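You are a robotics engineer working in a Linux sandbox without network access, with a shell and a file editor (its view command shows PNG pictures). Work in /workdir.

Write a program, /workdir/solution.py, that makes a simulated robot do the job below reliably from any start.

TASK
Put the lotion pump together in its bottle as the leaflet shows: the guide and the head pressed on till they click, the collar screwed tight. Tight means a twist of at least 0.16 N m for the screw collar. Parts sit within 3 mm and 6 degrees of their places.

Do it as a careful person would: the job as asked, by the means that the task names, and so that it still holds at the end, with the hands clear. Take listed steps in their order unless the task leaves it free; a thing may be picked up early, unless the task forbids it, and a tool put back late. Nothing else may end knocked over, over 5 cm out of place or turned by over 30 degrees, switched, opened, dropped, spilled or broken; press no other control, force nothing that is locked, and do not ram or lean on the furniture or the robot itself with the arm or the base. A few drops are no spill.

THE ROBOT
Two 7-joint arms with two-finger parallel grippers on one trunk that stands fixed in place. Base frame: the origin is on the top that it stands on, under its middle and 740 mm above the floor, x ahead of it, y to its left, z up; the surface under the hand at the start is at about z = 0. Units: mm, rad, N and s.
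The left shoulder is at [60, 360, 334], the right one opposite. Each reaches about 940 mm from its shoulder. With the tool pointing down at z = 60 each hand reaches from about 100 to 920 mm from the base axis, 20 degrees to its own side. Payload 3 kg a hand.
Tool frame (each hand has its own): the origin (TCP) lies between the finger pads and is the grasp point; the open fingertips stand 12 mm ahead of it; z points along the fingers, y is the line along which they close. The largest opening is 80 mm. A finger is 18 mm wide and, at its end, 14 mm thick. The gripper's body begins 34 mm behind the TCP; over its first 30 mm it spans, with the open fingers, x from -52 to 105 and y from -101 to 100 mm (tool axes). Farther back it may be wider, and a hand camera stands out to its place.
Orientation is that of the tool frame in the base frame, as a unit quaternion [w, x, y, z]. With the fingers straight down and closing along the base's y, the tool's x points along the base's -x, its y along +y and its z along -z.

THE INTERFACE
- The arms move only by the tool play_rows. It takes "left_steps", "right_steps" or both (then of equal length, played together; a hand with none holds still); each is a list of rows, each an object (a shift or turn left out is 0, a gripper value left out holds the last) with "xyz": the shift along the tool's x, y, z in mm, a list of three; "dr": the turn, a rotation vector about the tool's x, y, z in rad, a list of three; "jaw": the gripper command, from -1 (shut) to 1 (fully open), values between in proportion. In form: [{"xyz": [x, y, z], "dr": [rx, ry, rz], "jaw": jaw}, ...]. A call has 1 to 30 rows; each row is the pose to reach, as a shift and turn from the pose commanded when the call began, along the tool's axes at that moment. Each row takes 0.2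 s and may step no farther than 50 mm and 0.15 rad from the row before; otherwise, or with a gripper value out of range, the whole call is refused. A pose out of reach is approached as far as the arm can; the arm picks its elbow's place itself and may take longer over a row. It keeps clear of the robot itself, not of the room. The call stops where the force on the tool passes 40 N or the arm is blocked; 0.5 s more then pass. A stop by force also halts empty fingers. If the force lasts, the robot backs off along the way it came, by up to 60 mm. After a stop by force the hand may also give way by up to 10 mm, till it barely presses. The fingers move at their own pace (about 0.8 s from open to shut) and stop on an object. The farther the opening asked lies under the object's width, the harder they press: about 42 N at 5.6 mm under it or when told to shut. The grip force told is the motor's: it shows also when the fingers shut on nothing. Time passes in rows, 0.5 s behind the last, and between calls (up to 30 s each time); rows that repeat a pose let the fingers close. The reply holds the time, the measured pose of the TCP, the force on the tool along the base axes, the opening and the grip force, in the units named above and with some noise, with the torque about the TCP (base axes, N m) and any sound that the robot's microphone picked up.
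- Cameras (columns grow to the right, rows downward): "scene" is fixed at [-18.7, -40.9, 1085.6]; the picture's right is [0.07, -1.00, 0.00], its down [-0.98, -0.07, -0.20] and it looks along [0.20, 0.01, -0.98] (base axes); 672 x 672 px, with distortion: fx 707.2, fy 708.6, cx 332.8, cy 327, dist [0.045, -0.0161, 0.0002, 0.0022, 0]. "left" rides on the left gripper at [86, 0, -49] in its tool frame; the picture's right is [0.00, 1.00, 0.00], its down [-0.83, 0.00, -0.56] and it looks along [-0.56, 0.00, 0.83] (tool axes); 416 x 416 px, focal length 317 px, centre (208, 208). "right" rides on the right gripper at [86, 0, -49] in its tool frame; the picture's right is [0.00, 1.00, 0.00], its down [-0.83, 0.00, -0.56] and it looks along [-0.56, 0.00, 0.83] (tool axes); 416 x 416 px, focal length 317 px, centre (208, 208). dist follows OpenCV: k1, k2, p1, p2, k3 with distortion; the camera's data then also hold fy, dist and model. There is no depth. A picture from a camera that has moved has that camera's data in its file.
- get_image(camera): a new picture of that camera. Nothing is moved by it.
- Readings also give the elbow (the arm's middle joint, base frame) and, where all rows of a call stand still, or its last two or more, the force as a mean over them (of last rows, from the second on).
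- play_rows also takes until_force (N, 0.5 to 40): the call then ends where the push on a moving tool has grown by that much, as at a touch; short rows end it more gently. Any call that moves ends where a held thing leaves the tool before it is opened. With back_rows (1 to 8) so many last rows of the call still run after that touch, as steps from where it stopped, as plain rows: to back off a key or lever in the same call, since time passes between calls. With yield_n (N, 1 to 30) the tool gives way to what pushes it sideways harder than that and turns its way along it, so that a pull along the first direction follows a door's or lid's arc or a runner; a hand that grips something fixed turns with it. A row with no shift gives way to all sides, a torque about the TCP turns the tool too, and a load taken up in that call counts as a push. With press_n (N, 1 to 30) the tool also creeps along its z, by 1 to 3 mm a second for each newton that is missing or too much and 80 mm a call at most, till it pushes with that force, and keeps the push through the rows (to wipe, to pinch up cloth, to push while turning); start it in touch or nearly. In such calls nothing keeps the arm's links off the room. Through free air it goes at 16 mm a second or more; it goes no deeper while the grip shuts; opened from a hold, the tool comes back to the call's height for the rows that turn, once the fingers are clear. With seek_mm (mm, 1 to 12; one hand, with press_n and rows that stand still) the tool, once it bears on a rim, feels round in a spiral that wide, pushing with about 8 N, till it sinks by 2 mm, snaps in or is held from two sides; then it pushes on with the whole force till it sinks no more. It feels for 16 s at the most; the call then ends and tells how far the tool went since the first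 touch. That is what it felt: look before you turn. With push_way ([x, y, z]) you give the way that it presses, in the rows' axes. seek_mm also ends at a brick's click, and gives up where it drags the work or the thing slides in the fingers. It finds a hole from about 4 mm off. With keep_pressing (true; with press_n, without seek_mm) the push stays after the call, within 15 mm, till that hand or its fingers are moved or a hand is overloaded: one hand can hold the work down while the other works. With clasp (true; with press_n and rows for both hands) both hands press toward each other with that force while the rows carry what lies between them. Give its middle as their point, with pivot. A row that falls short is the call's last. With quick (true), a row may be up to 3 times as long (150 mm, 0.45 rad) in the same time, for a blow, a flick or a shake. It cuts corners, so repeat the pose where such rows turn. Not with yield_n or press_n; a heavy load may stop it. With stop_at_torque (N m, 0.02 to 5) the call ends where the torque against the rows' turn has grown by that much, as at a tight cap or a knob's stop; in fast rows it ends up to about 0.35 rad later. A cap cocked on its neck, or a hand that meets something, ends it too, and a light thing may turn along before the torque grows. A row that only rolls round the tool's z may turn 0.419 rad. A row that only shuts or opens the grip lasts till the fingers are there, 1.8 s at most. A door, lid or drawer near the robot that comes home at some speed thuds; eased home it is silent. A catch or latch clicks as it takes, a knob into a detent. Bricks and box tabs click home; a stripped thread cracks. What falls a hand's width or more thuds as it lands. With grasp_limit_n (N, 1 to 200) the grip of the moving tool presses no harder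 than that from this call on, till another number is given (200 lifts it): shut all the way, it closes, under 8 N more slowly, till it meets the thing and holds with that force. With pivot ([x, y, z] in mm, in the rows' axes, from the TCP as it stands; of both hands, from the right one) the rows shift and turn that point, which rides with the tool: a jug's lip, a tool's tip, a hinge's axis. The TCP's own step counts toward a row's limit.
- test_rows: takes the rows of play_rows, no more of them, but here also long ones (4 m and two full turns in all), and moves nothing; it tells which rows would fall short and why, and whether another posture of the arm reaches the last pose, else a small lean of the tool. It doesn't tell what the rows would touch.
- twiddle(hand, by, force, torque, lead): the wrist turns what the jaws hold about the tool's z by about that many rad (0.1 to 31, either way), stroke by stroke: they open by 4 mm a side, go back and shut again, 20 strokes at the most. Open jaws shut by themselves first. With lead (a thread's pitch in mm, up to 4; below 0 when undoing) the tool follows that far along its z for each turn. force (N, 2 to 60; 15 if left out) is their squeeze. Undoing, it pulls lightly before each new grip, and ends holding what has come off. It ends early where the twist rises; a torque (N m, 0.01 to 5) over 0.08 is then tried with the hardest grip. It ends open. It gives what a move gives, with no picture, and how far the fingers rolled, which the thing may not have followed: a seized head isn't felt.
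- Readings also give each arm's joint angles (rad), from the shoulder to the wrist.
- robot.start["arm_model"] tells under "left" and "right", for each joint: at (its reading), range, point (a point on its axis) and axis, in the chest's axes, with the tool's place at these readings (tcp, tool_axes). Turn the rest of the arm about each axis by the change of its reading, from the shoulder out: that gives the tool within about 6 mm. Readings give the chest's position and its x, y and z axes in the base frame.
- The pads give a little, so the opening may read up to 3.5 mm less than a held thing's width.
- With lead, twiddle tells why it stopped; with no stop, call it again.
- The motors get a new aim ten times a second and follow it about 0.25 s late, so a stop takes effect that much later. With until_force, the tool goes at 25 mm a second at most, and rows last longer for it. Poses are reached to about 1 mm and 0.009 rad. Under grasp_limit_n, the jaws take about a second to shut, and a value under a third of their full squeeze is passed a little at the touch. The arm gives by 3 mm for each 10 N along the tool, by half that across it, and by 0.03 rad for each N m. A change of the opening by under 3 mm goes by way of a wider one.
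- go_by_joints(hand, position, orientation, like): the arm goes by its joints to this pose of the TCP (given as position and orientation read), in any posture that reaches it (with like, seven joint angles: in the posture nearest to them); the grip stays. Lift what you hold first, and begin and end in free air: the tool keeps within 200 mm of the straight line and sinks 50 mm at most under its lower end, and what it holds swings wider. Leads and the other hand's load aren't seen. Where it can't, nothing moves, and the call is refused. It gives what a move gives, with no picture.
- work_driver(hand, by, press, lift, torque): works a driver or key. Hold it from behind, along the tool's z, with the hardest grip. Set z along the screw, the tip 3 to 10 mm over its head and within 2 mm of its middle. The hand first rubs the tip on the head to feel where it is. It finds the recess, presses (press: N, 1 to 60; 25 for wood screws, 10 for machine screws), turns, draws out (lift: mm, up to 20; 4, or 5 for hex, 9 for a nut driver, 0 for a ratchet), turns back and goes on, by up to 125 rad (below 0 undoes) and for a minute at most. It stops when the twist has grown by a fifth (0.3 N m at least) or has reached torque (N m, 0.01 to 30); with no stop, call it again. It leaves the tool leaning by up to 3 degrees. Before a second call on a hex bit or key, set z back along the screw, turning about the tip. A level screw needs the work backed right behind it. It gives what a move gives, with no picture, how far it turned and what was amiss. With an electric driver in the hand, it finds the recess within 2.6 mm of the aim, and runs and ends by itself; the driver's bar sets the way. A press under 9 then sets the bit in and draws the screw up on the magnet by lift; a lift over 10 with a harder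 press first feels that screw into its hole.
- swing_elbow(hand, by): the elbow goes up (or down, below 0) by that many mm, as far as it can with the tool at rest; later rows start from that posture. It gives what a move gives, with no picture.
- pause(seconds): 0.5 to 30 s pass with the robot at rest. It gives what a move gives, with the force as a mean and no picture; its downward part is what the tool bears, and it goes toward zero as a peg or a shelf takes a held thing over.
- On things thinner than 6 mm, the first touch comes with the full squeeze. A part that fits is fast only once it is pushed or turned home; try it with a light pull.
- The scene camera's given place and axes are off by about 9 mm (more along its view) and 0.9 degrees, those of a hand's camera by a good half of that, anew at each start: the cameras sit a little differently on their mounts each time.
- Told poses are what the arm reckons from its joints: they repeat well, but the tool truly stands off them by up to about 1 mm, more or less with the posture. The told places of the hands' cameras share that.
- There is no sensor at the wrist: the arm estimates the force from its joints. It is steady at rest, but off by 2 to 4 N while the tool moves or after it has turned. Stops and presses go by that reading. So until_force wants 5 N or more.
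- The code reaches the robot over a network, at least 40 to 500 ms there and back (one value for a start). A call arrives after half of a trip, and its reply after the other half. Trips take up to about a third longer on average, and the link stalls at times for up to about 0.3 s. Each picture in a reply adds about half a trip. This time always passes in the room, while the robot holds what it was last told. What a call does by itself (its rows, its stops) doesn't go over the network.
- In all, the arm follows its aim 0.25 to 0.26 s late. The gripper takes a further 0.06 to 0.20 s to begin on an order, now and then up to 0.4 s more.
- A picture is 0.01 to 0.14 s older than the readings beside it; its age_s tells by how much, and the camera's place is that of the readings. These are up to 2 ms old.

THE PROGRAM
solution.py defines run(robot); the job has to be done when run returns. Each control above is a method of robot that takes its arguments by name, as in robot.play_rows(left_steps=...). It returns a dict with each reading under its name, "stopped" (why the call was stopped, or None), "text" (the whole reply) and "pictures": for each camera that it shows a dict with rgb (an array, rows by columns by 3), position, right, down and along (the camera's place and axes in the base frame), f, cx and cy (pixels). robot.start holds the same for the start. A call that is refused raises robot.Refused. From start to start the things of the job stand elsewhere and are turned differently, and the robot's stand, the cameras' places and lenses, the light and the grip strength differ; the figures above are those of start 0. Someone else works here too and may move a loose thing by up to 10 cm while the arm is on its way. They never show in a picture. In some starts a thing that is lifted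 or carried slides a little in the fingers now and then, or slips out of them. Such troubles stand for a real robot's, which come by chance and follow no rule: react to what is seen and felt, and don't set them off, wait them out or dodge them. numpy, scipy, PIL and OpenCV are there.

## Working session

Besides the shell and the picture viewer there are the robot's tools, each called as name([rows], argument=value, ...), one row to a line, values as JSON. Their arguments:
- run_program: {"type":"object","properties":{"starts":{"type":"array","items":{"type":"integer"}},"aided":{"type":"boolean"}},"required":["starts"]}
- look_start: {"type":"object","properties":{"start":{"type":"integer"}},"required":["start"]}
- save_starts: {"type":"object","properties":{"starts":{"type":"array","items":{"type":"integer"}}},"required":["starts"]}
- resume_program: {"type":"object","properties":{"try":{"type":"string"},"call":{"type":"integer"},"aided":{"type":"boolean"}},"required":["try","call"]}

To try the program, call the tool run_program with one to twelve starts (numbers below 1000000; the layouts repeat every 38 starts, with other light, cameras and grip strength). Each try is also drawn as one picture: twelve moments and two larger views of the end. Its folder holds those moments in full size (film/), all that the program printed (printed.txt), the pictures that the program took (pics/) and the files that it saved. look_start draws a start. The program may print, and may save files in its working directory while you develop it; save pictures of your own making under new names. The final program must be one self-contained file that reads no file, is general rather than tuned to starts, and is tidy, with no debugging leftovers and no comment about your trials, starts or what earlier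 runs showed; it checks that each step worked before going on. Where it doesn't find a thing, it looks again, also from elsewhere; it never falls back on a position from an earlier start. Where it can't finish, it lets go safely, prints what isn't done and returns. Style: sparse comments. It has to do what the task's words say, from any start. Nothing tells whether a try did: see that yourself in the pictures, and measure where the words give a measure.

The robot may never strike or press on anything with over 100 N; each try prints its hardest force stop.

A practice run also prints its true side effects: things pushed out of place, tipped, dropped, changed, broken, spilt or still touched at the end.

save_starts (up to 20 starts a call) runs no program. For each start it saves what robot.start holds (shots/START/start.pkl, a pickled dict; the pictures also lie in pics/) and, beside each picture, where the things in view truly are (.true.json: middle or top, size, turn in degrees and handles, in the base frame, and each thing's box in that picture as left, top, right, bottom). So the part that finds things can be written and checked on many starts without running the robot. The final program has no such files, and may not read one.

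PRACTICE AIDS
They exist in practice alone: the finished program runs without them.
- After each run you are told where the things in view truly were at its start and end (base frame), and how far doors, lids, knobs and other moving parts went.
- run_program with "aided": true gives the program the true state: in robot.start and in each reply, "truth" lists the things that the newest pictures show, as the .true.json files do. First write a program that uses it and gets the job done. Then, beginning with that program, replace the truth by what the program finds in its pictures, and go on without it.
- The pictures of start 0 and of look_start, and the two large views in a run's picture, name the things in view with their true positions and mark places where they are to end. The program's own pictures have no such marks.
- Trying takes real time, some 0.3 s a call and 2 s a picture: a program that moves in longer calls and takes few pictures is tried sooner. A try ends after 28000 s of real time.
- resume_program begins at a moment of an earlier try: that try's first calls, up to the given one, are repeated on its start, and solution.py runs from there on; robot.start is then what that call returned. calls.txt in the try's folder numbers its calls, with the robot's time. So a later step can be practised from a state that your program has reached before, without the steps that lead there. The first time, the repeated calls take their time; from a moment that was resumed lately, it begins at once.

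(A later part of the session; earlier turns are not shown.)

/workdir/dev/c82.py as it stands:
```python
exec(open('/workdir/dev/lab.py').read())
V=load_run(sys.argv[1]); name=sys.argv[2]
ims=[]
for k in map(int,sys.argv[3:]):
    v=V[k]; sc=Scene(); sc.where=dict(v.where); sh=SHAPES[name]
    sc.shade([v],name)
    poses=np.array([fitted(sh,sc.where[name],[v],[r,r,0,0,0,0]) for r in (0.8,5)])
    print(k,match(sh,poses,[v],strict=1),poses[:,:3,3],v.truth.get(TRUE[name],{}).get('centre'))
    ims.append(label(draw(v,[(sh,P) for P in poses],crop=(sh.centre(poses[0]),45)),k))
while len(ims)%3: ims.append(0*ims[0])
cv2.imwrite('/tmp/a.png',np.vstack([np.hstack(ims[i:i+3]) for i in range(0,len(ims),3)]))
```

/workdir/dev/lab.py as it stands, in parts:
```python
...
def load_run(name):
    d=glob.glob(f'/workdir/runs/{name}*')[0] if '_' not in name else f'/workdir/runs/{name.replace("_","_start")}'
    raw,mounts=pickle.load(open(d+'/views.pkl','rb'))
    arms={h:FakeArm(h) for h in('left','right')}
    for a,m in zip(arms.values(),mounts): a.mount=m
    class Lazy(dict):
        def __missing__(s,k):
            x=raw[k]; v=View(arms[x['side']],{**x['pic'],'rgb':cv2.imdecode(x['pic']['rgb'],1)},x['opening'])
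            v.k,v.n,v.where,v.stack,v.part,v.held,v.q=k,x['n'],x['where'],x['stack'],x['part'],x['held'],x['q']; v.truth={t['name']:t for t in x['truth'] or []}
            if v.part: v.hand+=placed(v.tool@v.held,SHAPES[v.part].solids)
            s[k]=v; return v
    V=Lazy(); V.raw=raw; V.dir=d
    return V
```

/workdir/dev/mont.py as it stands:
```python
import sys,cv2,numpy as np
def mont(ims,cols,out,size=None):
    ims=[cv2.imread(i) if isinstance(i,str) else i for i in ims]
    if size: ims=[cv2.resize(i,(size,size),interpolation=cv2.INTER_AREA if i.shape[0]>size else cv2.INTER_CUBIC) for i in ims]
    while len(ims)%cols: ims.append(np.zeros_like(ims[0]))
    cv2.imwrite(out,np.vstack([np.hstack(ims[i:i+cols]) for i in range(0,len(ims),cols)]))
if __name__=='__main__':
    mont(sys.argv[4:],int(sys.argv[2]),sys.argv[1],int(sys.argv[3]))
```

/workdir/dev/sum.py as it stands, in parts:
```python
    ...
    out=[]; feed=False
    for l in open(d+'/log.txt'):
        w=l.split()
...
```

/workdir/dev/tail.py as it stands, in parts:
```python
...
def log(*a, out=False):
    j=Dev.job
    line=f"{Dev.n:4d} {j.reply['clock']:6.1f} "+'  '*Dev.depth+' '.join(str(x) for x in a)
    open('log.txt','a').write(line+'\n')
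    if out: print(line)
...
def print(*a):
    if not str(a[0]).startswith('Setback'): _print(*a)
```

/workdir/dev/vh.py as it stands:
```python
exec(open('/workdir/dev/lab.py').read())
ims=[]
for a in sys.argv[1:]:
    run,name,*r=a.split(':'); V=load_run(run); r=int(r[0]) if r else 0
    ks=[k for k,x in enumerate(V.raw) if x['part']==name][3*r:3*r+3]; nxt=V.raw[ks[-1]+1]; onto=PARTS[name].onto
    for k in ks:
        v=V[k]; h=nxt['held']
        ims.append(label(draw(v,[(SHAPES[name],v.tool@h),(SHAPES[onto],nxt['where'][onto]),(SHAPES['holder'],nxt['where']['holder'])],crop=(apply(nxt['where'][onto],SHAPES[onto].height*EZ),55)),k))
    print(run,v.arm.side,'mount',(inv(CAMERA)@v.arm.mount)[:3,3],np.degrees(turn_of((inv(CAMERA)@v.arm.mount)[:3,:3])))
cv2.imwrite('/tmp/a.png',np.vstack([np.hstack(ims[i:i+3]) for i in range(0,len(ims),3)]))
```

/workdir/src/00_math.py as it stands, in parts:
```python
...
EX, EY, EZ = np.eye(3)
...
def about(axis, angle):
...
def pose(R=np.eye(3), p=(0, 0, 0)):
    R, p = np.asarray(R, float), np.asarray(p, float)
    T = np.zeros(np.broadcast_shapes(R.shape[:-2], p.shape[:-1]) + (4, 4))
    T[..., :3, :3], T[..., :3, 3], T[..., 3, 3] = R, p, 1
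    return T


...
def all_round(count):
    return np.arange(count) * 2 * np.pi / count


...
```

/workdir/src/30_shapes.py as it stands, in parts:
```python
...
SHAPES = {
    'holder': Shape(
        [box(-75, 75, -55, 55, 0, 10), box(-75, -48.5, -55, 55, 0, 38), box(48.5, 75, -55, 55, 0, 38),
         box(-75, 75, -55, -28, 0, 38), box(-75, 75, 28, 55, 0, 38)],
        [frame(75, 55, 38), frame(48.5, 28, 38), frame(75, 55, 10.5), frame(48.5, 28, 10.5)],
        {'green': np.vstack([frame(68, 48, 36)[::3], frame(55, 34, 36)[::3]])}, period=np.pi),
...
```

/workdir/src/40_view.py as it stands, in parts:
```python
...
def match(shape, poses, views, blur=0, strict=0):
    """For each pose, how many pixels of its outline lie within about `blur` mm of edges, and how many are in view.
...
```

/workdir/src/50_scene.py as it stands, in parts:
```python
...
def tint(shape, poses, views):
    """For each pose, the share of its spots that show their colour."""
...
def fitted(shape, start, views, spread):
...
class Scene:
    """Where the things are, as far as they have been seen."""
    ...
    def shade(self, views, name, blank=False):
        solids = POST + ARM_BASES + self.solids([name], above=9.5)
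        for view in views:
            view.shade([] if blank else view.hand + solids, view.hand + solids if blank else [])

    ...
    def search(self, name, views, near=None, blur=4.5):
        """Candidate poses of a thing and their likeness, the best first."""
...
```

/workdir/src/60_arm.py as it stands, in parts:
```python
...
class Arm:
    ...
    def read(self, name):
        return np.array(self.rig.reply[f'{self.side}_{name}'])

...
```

View /tmp/a.png

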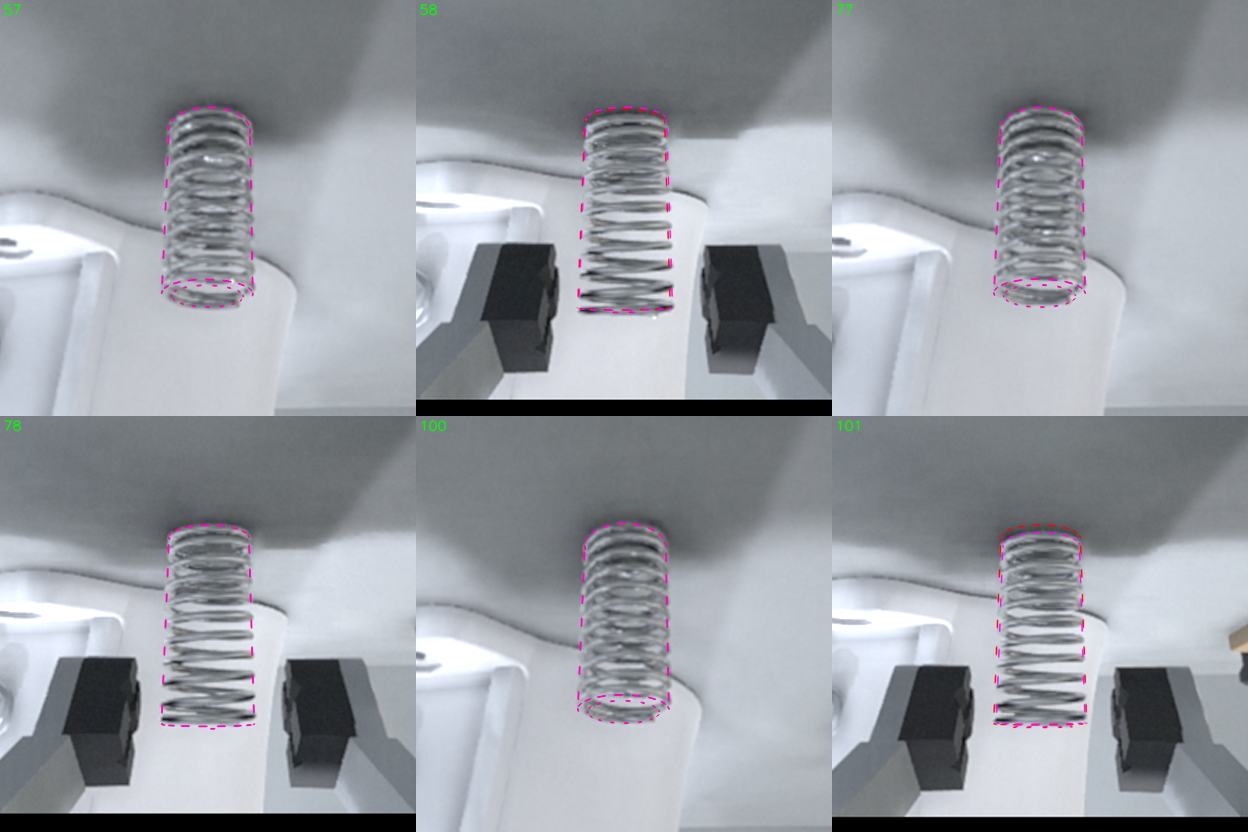

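```bash
cd /workdir && cat src/40_view.py; grep -n -A8 "'spring'" src/30_shapes.py
```

```text
# Seeing

CAMERA = pose(np.transpose([[0, 1, 0], [-0.827, 0, -0.5622], [-0.5622, 0, 0.827]]), (85.9, 0, -48.7))

PAD_EDGES = [((7.4, 1.5, 10.1), (7.5, 9, 10.15)), ((9.3, 9.33, 8.3), (9.3, 9.39, -5.1)), ((7.8, 7.96, -6.8), (-8.2, 7.96, -6.8)),
             ((-8.7, 1.5, -6.1), (-8.7, 7.5, -6.2)), ((9.1, 2, -6.3), (9.1, 8, -6.3))]


def blurred(image, sigma):
    return cv2.GaussianBlur(image, (0, 0), sigma)


def slope_of(image):
    return cv2.Scharr(image, -1, 1, 0) + 1j * cv2.Scharr(image, -1, 0, 1)


def edges_of(rgb, scale):
    """Edge strength, about 1 on a clear edge, with twice the angle of its normal as the phase."""
    mixed = rgb @ np.float32([[1, 0.9, 0.5], [1, -0.9, 0.5], [1, 0, -1]])
    slope = slope_of(blurred(mixed, 0.75 * scale) - blurred(mixed, 3.5 * scale))
    slope /= np.median(np.abs(slope[::3, ::3]), (0, 1)) + 12 / scale
    return (slope ** 2).sum(-1) / (3 * blurred((np.abs(slope) ** 2).sum(-1), 2 * scale) + 7)


def morphed(image, operation, size):
    return cv2.morphologyEx(image, operation, cv2.getStructuringElement(cv2.MORPH_ELLIPSE, (size, size)))


def ramp(values, low, high):
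    return np.clip((values - low) / (high - low), 0, 1)


def finger_solids(opening):
    one = [box(-9.5, 9.5, -0.5, 15, -6.5, 12.5), box(-11, 11, 8, 24, -14, -4), box(-12, 12, 14, 34, -40, -12)]
    return [solid for side in (0, np.pi) for solid in placed(pose(about(2, side)) @ shift(y=opening / 2), one)]


def finger_shape(opening):
    edges = [np.add(ends, (0, opening / 2, 0)) * (1, side, 1) for ends in PAD_EDGES for side in (1, -1)]
    return Shape([cylinder(1, 0, 1)], [rod(*ends, count=8) for ends in edges], {})


def nudged(T, x, centre):
    """The poses T shifted by x[:3] and turned by x[3:] about their own point `centre`."""
    R = turn(np.reshape(x, (-1, 6))[:, 3:]).reshape(np.shape(x)[:-1] + (3, 3)) @ T[..., :3, :3]
    return pose(R, T[..., :3, 3] + (T[..., :3, :3] - R) @ centre + x[..., :3])


class View:
    """One picture from a hand camera, as maps of edge direction and of colour."""

    def __init__(self, arm, picture, opening):
        self.arm, self.opening, self.rgb = arm, opening, np.asarray(picture['rgb'])
        axes = Rotation.from_matrix(np.transpose([picture[key] for key in ('right', 'down', 'along')]))
        self.tool = pose(axes.as_matrix(), picture['position']) @ inv(CAMERA)
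        self.focus, self.centre = picture['f'], complex(picture['cx'] - 0.5, picture['cy'] - 0.5)
        self.maps = {}
        self.hand = placed(self.tool, finger_solids(opening))
        self.shade([])

    @property
    def T(self):
        return self.tool @ self.arm.mount

    def from_hand(self):
        """The same picture, placed in the tool's frame."""
        view = copy.copy(self)
        view.tool = pose()
        view.shade(finger_solids(self.opening))
        return view

    def edge_map(self, blur, finish):
        if blur:
            sharp = self.edges(0, finish) * float(np.hypot(1, blur / (1.2 if finish == 'faint' else 0.8)))
            soft = blurred(sharp[..., None].view(np.float32), blur)
            return (cv2.resize(soft, None, fx=0.5, fy=0.5) if blur > 2 else soft).view(np.complex64)
        if finish == 'shiny':
            return 0.7 * self.edges() + slope_of(blurred(np.float32(self.tone('glinting')), 1)) ** 2 / 170
        return 0.6 * (self.edges() + edges_of(self.rgb, 2)) if finish == 'faint' else edges_of(self.rgb, 1)

    def edges(self, blur=0, finish='plain', pixels=None):
        """An edge map, or its values at the pixels. The maps are kept as bytes to spare memory."""
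        if (blur, finish) not in self.maps:
            edges = 50 * self.edge_map(blur, finish)
            self.maps[blur, finish] = np.dstack([edges.real, edges.imag]).round().clip(-127, 127).astype(np.int8)
        codes = self.maps[blur, finish]
        return (np.float32(codes if pixels is None else self.at(codes, pixels)) / 50).view(np.complex64)[..., 0]

    def tone(self, name):
        if name not in self.maps:
            logs = np.log(blurred(self.rgb.astype(np.float32), 0.7) + 8)
            red, yellow, light = logs[..., 0] - logs[..., 1], logs[..., 1] - logs[..., 2], logs.mean(-1)
            grey = np.hypot(red, yellow) < max(0.25, np.quantile(np.hypot(red, yellow), 0.05))
            red, yellow = red - np.median(red[grey]), yellow - np.median(yellow[grey])
            around = cv2.medianBlur((light * 45).astype(np.uint8), 181) / np.float32(45)
            glints = morphed(morphed(logs[..., 1:].mean(-1), cv2.MORPH_TOPHAT, 7), cv2.MORPH_CLOSE, 11)
            clear = self.edges() * ramp(np.abs(self.edges(1)), 0.2, 0.45)
            edgy = blurred(np.abs(clear), 4)
            curved = edgy - np.hypot(blurred(clear.real, 4), blurred(clear.imag, 4))
            tones = {'green': ramp(-red, 0.12, 0.25) * ramp(yellow, -0.06, 0.02),
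                     'blue': ramp(-red, 0.1, 0.25) * ramp(-yellow, 0.1, 0.25),
                     'orange': ramp(red, 0.36, 0.55) * ramp(yellow, 0.1, 0.3),
                     'wood': ramp(red, 0.08, 0.18) * ramp(yellow, 0.15, 0.3),
                     'dark': ramp(around - light, 0.25, 0.6) * ramp(np.hypot(red, yellow), 0.3, 0.15),
                     'glinting': ramp(glints - np.median(glints), 0.04, 0.25), 'edgy': ramp(edgy + 2 * curved, 0.03, 0.3)}
            self.maps.update({key: value.astype(np.float16) for key, value in tones.items()})
        return self.maps[name]

    def pixel(self, points):
        return self.centre + self.focus * (points[..., 0] + 1j * points[..., 1]) / np.maximum(points[..., 2], 1)

    def at(self, image, pixels):
        scale = image.shape[0] / self.rgb.shape[0]
        rows, columns = (((v + 0.5) * scale).clip(0, n - 1).astype(int) for v, n in zip((pixels.imag, pixels.real), image.shape))
        return image[rows, columns]

    def rays(self):
        rows, columns = np.mgrid[1.5:self.rgb.shape[0]:4, 1.5:self.rgb.shape[1]:4]
        return np.dstack([columns - self.centre.real, rows - self.centre.imag, 0 * rows + self.focus]) / self.focus @ self.T[:3, :3].T

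    def shade(self, solids, ignored=()):
        """Notes how far the camera sees before the solids are in the way, and blanks out the ignored ones."""
        self.depth = first_hit(solids, self.T[:3, 3], self.rays(), 0.5)
        self.depth[np.isfinite(first_hit(ignored, self.T[:3, 3], self.rays(), 3))] = -np.inf
        self.depth[[0, -1]] = self.depth[:, [0, -1]] = -np.inf

    def sees(self, points, pixels):
        return (points[..., 2] > 20) & (points[..., 2] < self.at(self.depth, pixels) + 5)

    def trace(self, shape, local):
        """The outline for poses in the camera's frame: its points, pixels, normals and visible lengths."""
        turned, origin = np.swapaxes(local[:, :3, :3], 1, 2).astype(np.float32), local[:, None, :3, 3].astype(np.float32)
        eyes = -(turned * origin).sum(-1)
        _, first, group = np.unique(np.round(unit(eyes - shape.middle) * 9) @ [1, 32, 1024], True, True)
        points, along = (v.astype(np.float32)[group] for v in shape.outline(eyes[first]))
        there = points @ turned + origin
        pixels = self.pixel(there)
        step = 10 * (self.pixel(there + 0.1 * along @ turned) - pixels)
        length = np.abs(step)
        return points, pixels, 1j * step / (length + 1e-6), length * self.sees(there, pixels)

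    def ranges(self, shape, poses):
        """How far ahead each pose lies; 0 where it is out of the picture."""
        middle = apply(inv(self.T), shape.centre(poses))
        ahead = middle[..., 2]
        return ahead * (ahead > 30) * (np.abs(middle[..., :2]).max(-1) < ahead * self.centre.real / self.focus + shape.size)


def match(shape, poses, views, blur=0, strict=0):
    """For each pose, how many pixels of its outline lie within about `blur` mm of edges, and how many are in view.

    Strictness discounts edges that all run one way."""
    found, total = np.zeros((2, len(poses)))
    for view in views:
        ranges = view.ranges(shape, poses)
        shown = np.nonzero(ranges)[0]
        for first in range(0, len(shown), 800):
            near = shown[first:first + 800]
            level = round(2 * np.log2(np.clip(blur * view.focus / np.median(ranges[shown]), 1, 8)))
            _, pixels, normals, lengths = view.trace(shape, inv(view.T) @ poses[near])
            phases = normals.conj() ** 2
            edges = (view.edges(2 ** (level / 2), shape.finish, pixels) * phases).real.clip(-0.3, 0.8) / 0.8
            hits, length = (lengths * edges).sum(-1), lengths.sum(-1)
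            found[near] += hits - strict * np.abs((lengths * phases * (edges - (hits / (length + 1))[:, None])).sum(-1))
            total[near] += length
    return found, total


def climb(merit, starts, centre, spread, blurs, tries=60):
    """Random search round each start with shrinking steps, dropping the poorer starts; the best come first."""
    chance = np.random.default_rng(0)
    for k, blur in enumerate(blurs):
        steps = chance.normal(size=(len(starts), tries, 6)) * spread * 0.65 ** k
        steps[:, 0] = 0
        trials = nudged(starts[:, None], steps, centre)
        merits = merit(trials.reshape(-1, 4, 4), blur).reshape(len(starts), -1)
        order = np.argsort(-merits.max(1))[:max(4, int(0.75 * len(starts)))]
        starts = trials[order, merits.argmax(1)[order]]
    return starts


def settle(sights, spread, reaches=(2.5, 1.5, 1, 1)):
    """Least squares for the x that lays the outlines sights(x) on the edges; x is expected within the spread."""
    free = np.diag(spread)[np.nonzero(spread)]
    x = np.zeros(len(free))
    offsets = np.linspace(-5, 5, 31)
    for reach in reaches:
        aims = []
        for view, shape, local, trust in sights(x @ free):
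            points, pixels, normals, lengths = (v[0] for v in view.trace(shape, local[None]))
            line = pixels[:, None] + offsets * normals[:, None]
            edge = map_coordinates(view.edges(0, shape.finish), [line.imag, line.real], order=1)
            edge = np.maximum((edge * normals[:, None].conj() ** 2).real, 1e-3) ** 2
            near = edge * np.exp(-0.5 * (offsets / reach) ** 2)
            edge *= np.abs(offsets - offsets[near.argmax(1), None]) < 1.5
            aims.append((view, points, (line * edge).sum(1) / edge.sum(1), normals.conj() * np.sqrt(trust * lengths * near.max(1))))

        def misses(x):
            return np.concatenate([((view.pixel(apply(sight[2], points)) - aim) * weight).real
                                   for (view, points, aim, weight), sight in zip(aims, sights(x @ free))] + [x])

        here = misses(x)
        slopes = np.transpose([misses(x + step) - here for step in 1e-3 * np.eye(len(x))]) * 1e3
        x -= np.linalg.lstsq(slopes, here)[0]
    return x @ free

136:    'spring': Shape(
137-        [cylinder(9.25, 0, 40)],
138-        [ring(9.25, 0.5), ring(7.3, 0, weight=0.5), wall(9.25, 0.5, 39.5), ring(9.25, 39.5), ring(7.3, 40, weight=0.5)],
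139-        {'glinting': np.vstack([ring(4, height)[::3] for height in (4, 14, 26, 36)])}, (0, 90), finish='shiny'),
140-    'plunger': Shape(
141-        [cylinder(8, 0, 1.3), cylinder(10, 1.3, 12), cylinder(6, 12, 62)],
142-        [ring(10, 1.3), wall(10, 1.3, 12), ring(10, 12), ring(6, 12), wall(6, 12, 60), ring(4.9, 62)],
143-        {'orange': ring(8, 8)[::4]}, (0, 95, 180)),
144-    'guide': Shape(
```

```bash
cd /workdir && cat > dev/c83.py <<'E'
exec(open('/workdir/dev/lab.py').read())
import re,os
for d in sorted(glob.glob('/workdir/runs/04[234]_start*')):
    if not os.path.exists(d+'/views.pkl'): continue
    L=open(d+'/log.txt').read().splitlines()
    try: V=load_run(os.path.basename(d).replace('start',''))
    except Exception as e: continue
    for i,l in enumerate(L):
        m=re.search(r' pick (spring) ',l)
        if m:
            name=m[1]; ks=[int(x.split('look v')[1]) for x in L[i:i+40] if 'look v' in x][:2]
            out=[]
            for k in ks:
                v=V[k]; sc=Scene(); sc.where=dict(v.where); sh=SHAPES[name]
                if name not in sc.where: continue
                sc.shade([v],name)
                T=fitted(sh,sc.where[name],[v],[.8,.8,0,0,0,0])
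                f,t=match(sh,T[None],[v],strict=1); f0,_=match(sh,T[None],[v])
                offs=pose(p=about(2,all_round(8))@EX*45)@T
                out.append(f'v{k} {f[0]/(t[0]-60):.2f} ns{f0[0]/(t[0]-60):.2f} tint {tint(sh,T[None],[v])[0]:.2f} off {np.sort(tint(sh,offs,[v]))[[4,7]].round(2)}')
            print(os.path.basename(d),' | '.join(out),flush=True)
E
python3 dev/c83.py
```

```text
042_start1 v93 0.73 ns0.90 tint 0.77 off [0. 0.] | v94 0.66 ns0.81 tint 0.75 off [0.   0.41]
042_start36 v52 0.27 ns0.37 tint 0.77 off [0. 0.] | v53 0.33 ns0.35 tint 0.76 off [0.   0.08]
042_start38 v52 0.60 ns0.63 tint 0.39 off [0. 0.] | v53 0.51 ns0.59 tint 0.77 off [0. 0.]
042_start49 v52 0.40 ns0.46 tint 0.60 off [0.   0.03] | v53 0.39 ns0.45 tint 0.69 off [0.   0.05]
042_start53 v75 0.20 ns0.52 tint 0.10 off [0.   0.01] | v76 -0.00 ns-0.00 tint 0.00 off [0. 0.]
042_start55 v52 0.58 ns0.67 tint 0.38 off [0. 0.] | v53 0.60 ns0.70 tint 0.72 off [0. 0.]
042_start56 v52 0.62 ns0.73 tint 0.63 off [0. 0.] | v53 0.63 ns0.76 tint 0.77 off [0.   0.17]
042_start58 v52 0.62 ns0.69 tint 0.44 off [0. 0.] | v53 0.48 ns0.59 tint 0.77 off [0. 0.]
042_start60 v52 0.68 ns0.71 tint 0.72 off [0. 0.] | v53 0.66 ns0.74 tint 0.77 off [0. 0.]
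042_start62 v52 0.62 ns0.66 tint 0.61 off [0. 0.] | v53 0.55 ns0.60 tint 0.75 off [0.   0.33]
043_start13 v63 0.92 ns1.02 tint 0.00 off [0. 0.] | v64 0.69 ns0.71 tint 0.10 off [0. 0.]
043_start59 v52 0.47 ns0.55 tint 0.44 off [0. 0.] | v53 0.52 ns0.54 tint 0.67 off [0. 0.]
043_start66 v52 0.66 ns0.74 tint 0.57 off [0.   0.05] | v53 0.57 ns0.70 tint 0.76 off [0. 0.]
043_start70 v52 0.45 ns0.55 tint 0.34 off [0. 0.] | v53 0.54 ns0.56 tint 0.64 off [0.   0.07]
043_start71 v52 0.42 ns0.54 tint 0.50 off [0.   0.17] | v53 0.41 ns0.50 tint 0.70 off [0.   0.12]
043_start72 v52 0.69 ns0.70 tint 0.37 off [0. 0.] | v53 0.55 ns0.62 tint 0.75 off [0. 0.]
043_start73 v52 0.62 ns0.66 tint 0.40 off [0. 0.] | v53 0.59 ns0.62 tint 0.76 off [0. 0.]
043_start74 v57 0.30 ns0.34 tint 0.77 off [0. 0.] | v58 0.27 ns0.46 tint 0.75 off [0. 0.]
043_start74 v62 0.60 ns0.64 tint 0.77 off [0. 0.] | v63 0.55 ns0.57 tint 0.77 off [0.   0.05]
043_start75 v52 0.52 ns0.55 tint 0.67 off [0. 0.] | v53 0.57 ns0.59 tint 0.74 off [0.   0.25]
044_start102 v52 0.44 ns0.48 tint 0.64 off [0. 0.] | v53 0.45 ns0.53 tint 0.76 off [0. 0.]
044_start105 v81 0.45 ns0.46 tint 0.77 off [0. 0.] | v82 0.32 ns0.37 tint 0.75 off [0.   0.05]
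044_start67 v61 0.41 ns0.47 tint 0.65 off [0. 0.] | v62 0.40 ns0.49 tint 0.64 off [0.   0.01]
044_start77 v57 0.72 ns0.85 tint 0.74 off [0. 0.] | v58 0.55 ns0.71 tint 0.77 off [0.   0.31]
044_start81 v69 0.56 ns0.64 tint 0.56 off [0.   0.03] | v70 0.45 ns0.47 tint 0.61 off [0.   0.18]
044_start82 v57 0.35 ns0.46 tint 0.68 off [0.   0.32] | v58 0.06 ns0.18 tint 0.67 off [0.  0.5]
044_start82 v77 0.38 ns0.51 tint 0.69 off [0.03 0.29] | v78 -0.02 ns0.25 tint 0.60 off [0.02 0.54]
044_start82 v95 0.50 ns0.51 tint 0.73 off [0.  0.1] | v96 0.44 ns0.49 tint 0.67 off [0.   0.04]
044_start82 v100 0.40 ns0.48 tint 0.70 off [0.01 0.35] | v101 0.17 ns0.26 tint 0.61 off [0.04 0.59]
044_start85 v118 0.71 ns0.79 tint 0.77 off [0. 0.] | v119 0.64 ns0.76 tint 0.77 off [0.   0.12]
044_start89 v60 0.91 ns0.97 tint 0.06 off [0. 0.] | v61 0.67 ns0.69 tint 0.12 off [0. 0.]
044_start89 v74 0.61 ns0.64 tint 0.41 off [0. 0.] | v75 0.52 ns0.55 tint 0.77 off [0. 0.]
044_start90 v60 0.56 ns0.64 tint 0.40 off [0. 0.] | v61 0.59 ns0.63 tint 0.75 off [0.   0.05]
044_start92 v52 0.79 ns0.94 tint 0.77 off [0. 0.] | v53 0.72 ns0.83 tint 0.77 off [0.   0.22]
```

```bash
cd /workdir && awk '$1>=225 && $1<=345' runs/044_start89/log.txt | grep -v "go_by_joints" | cut -c1-170 | awk 'NR<60'; python3 dev/vh.py 044_89:spring
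```

```text
 225  390.8     . l 1 jaw  [ 155.2 -216.7   99.1] F [-0.6 -1.  -2.1] M [-0.18, 0.19, 0.13] o 29.9   
 229  395.7     look v60
 230  395.7     test every row is in reach
 231  398.6     . l 3  {'until_force': 10} [ 159.4 -237.7   37.6] F [0.4 0.6 0.5] M [-0.02, -0.17, 0.12] o 29.9   
 232  398.6     look v61
 233  400.1     . l 2   [ 153.8 -239.4   33.1] F [ 1.  -0.8  1.2] M [0.14, -0.16, -0.14] o 29.9   
 234  401.1     . l 1 jaw  [ 154.  -239.3   33.1] F [ 1.4 -0.6  1.9] M [0.15, -0.17, -0.13] o 18.5   
 235  402.2     . l 2   [ 154.2 -238.9   41. ] F [-0.1  0.  -0.2] M [0.18, -0.15, 0.05] o 18.5   
 236  403.4     . l 3   [ 154.  -238.7   82.7] F [-0.5  0.  -0.3] M [0.05, -0.16, -0.05] o 18.3   
 237  404.8     . l 3   [ 154.6 -239.2  128. ] F [ 0.9 -0.2 -0.7] M [0.06, -0.08, -0.01] o 18.3   
 237  404.8 = fetch -> left
 237  404.8 insert left
 237  404.8   hover left arr(24, 4, 4) 36.00 arr(24,)
 239  407.5   = hover -> 14
 239  407.5   take_aim left
 240  407.5     look v62
 241  409.2     . l 3   [371.8 -55.1 212.5] F [-0.7  0.5 -0.1] M [-0.06, -0.14, 0.13] o 18.5   
 242  409.2     look v63
 243  410.9     . l 4   [353.4  13.4 213. ] F [-0.9 -0.6 -0.4] M [0.18, -0.22, 0.13] o 18.3   
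 244  410.9     look v64
 244  410.9     = find_stack [v62,v63,v64] -> True
 244  410.9   = take_aim -> True
 244  410.9       spring err[5.5 1.3 1.2] z[179.0, 220.0] age0 | barrel err[-0.2  0.6  1.6] z[74.0, 160.0] age0 held T[-30.5   0.   13.2]tilt117.3
 245  413.1   . l 3   [327.6 -30.9 212.4] F [ 1.5  0.4 -0.4] M [-0.06, 0.08, -0.05] o 18.5   
 246  414.9   . l 6  {'until_force': 6} [327.8 -31.  199.2] F [-1.3 -2.1  0.3] M [0.17, -0.13, -0.28] o 18.3   
 246  414.9   feed left T[327.6 -30.8 176.7]tilt117.3 5
 247  417.0     . l 15  {'until_force': 6} [327.6 -31.  193.2] F [-0.8  2.7  1.7] M [-0.16, -0.21, 0.34] o 18.3 STOP row 7 (left hand) F as was asked; the co  
 248  417.8     . l 1   [327.4 -30.8 195.9] F [ 0.6  1.1 -0.6] M [-0.04, -0.03, 0.17] o 18.3   
 249  418.7     . l 1   [327.5 -30.  196.7] F [ 1.4  2.2 -1. ] M [-0.08, 0.11, 0.31] o 18.3   
 250  420.5     . l 13  {'until_force': 6} [327.7 -30.8 193.2] F [1.2 0.7 0.8] M [-0.14, 0.04, 0.02] o 18.3 STOP row 6 (left hand) F as was asked; the co  
 251  421.4     . l 1   [326.5 -30.7 196.2] F [-0.3  0.  -1.4] M [-0.13, 0.16, -0.09] o 18.3   
 252  422.3     . l 1   [327.8 -30.8 197.3] F [-1.4 -1.  -2.7] M [-0.13, 0.17, -0.12] o 18.3   
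 253  423.9     . l 13  {'until_force': 6} [327.  -31.7 193.1] F [0.5 0.7 3.1] M [0.09, -0.29, 0.13] o 18.3 STOP row 5 (left hand) F as was asked; the co  
 254  424.7     . l 1   [327.  -31.6 196.1] F [0.5 2.8 1.1] M [-0.01, -0.11, 0.32] o 18.3   
 255  425.6     . l 1   [328.3 -29.7 197.1] F [-0.8 -0.5 -0.4] M [0.1, -0.1, 0.01] o 18.3   
 256  427.3     . l 13  {'until_force': 6} [328.7 -30.1 192.7] F [2.4 1.5 3.4] M [0.16, -0.16, 0.18] o 18.3 STOP row 5 (left hand) F as was asked; the co  
 257  428.1     . l 1   [328.5 -30.1 195.7] F [1.3 1.8 1.6] M [0.06, -0.01, 0.17] o 18.3   
 258  429.0     . l 1   [326.  -30.6 196.7] F [1.  1.6 1.1] M [0.0, 0.1, 0.04] o 18.3   
 259  430.7     . l 13  {'until_force': 6} [326.6 -30.6 193.2] F [0.6 0.9 1.9] M [-0.03, -0.18, 0.1] o 18.3 STOP row 5 (left hand) F as was asked; the co  
 259  430.7   = feed -> False
 260  431.9   . l 3   [327.3 -30.5 212.9] F [ 1.  -1.  -0.8] M [0.07, 0.16, -0.25] o 18.3   
 260  431.9   hover left arr(24, 4, 4) 36.00 arr(24,)
 262  434.0   = hover -> 14
 262  434.0   take_aim left
 263  434.0     look v65
 264  435.9     . l 3   [377.3 -30.6 212.7] F [-0.5  1.1  1. ] M [-0.07, -0.17, 0.14] o 18.3   
 265  435.9     look v66
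 266  437.6     . l 4   [306.1 -44.1 213.5] F [ 1.4  0.8 -0.9] M [-0.08, 0.02, 0.07] o 18.3   
 267  437.6     look v67
 267  437.6     = find_stack [v65,v66,v67] -> True
 267  437.6   = take_aim -> True
 267  437.6       spring err[ 6.2  1.  -1.1] z[178.0, 223.0] age0 | barrel err[0.2 0.4 1.1] z[74.0, 160.0] age0 held T[-30.8  -0.1  13.6]tilt117.5
 268  439.4   . l 2   [328.  -30.8 212.2] F [-2.6  1.2  0.6] M [-0.18, -0.36, 0.23] o 18.3   
 269  441.3   . l 6  {'until_force': 6} [327.9 -31.2 199.8] F [ 2.3  0.5 -2.2] M [-0.01, 0.37, -0.01] o 18.3   
 269  441.3   feed left T[328.  -30.7 176.7]tilt117.5 9
 270  443.4     . l 15  {'until_force': 6} [328.2 -31.2 193.2] F [-0.6  0.2 -0.1] M [0.1, -0.01, -0.05] o 18.3 STOP row 7 (left hand) F as was asked; the co  
 271  444.2     . l 1   [328.1 -30.9 195.5] F [ 0.6 -0.3 -1.5] M [0.14, 0.08, -0.19] o 18.3   
 272  445.1     . l 1   [327.3 -29.8 196.3] F [ 0.1 -1.7 -0.3] M [0.22, 0.05, -0.27] o 18.3   
 273  446.8     . l 13  {'until_force': 6} [327.5 -30.1 193.4] F [-0.1  1.8  2.5] M [-0.16, -0.19, 0.25] o 18.3 STOP row 5 (left hand) F as was asked; the co  
044_89 left mount [-0.33  6.28 -4.6 ] [-0.52 -0.33 -0.63]
```

```bash
cd /workdir && cat dev/vh.py; python3 dev/c82.py 044_89 spring 58 59 60 61 && cp /tmp/a.png /tmp/b.png; python3 dev/vh.py 044_89:spring; awk '$1>=205 && $1<=225' runs/044_start89/log.txt | grep -v "go_by_joints" | cut -c1-170 | tail -12
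```

```text
exec(open('/workdir/dev/lab.py').read())
ims=[]
for a in sys.argv[1:]:
    run,name,*r=a.split(':'); V=load_run(run); r=int(r[0]) if r else 0
    ks=[k for k,x in enumerate(V.raw) if x['part']==name][3*r:3*r+3]; nxt=V.raw[ks[-1]+1]; onto=PARTS[name].onto
    for k in ks:
        v=V[k]; h=nxt['held']
        ims.append(label(draw(v,[(SHAPES[name],v.tool@h),(SHAPES[onto],nxt['where'][onto]),(SHAPES['holder'],nxt['where']['holder'])],crop=(apply(nxt['where'][onto],SHAPES[onto].height*EZ),55)),k))
    print(run,v.arm.side,'mount',(inv(CAMERA)@v.arm.mount)[:3,3],np.degrees(turn_of((inv(CAMERA)@v.arm.mount)[:3,:3])))
cv2.imwrite('/tmp/a.png',np.vstack([np.hstack(ims[i:i+3]) for i in range(0,len(ims),3)]))
58 (array([94.47, 83.97]), array([235.89, 235.8 ])) [[ 155.36 -235.86    0.76]
 [ 155.74 -235.77    0.76]] [155.0, -239.0, 20.0]
59 (array([84.59, 86.03]), array([258.53, 258.4 ])) [[ 155.79 -237.44    0.76]
 [ 155.8  -237.55    0.76]] [155.0, -239.0, 20.0]
60 (array([174.41, 174.63]), array([251.84, 251.84])) [[ 154.59 -238.97   -0.57]
 [ 154.57 -238.97   -0.57]] [155.0, -239.0, 20.0]
61 (array([179.04, 178.02]), array([326.67, 326.63])) [[ 155.95 -238.29   -0.57]
 [ 155.92 -238.22   -0.57]] [155.0, -239.0, 20.0]
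044_89 left mount [-0.33  6.28 -4.6 ] [-0.52 -0.33 -0.63]
 217  379.6   = find_stack [v57] -> True
 217  379.6 VER ball [2.20,0]
 217  379.6 fetch spring
 217  379.6   locate spring
 217  379.6     inspect spring T[ 155.9 -238.1    0.8]tilt4.8
 219  381.9       look v58
 224  387.9       look v59
 224  387.9     = inspect -> [0.35,T[ 155.2 -239.    -0.6]tilt0.0]
 224  387.9   = locate -> True
 224  387.9       spring err[ 0.3 -0.  -0.6] z[0.0, 40.0] age0
 224  387.9   pick spring Hold(1.0,left,w18.5,at[ 0.  0. 34.],z[-0.68, -0.18, -0.71])
 225  390.8     . l 1 jaw  [ 155.2 -216.7   99.1] F [-0.6 -1.  -2.1] M [-0.18, 0.19, 0.13] o 29.9   
```

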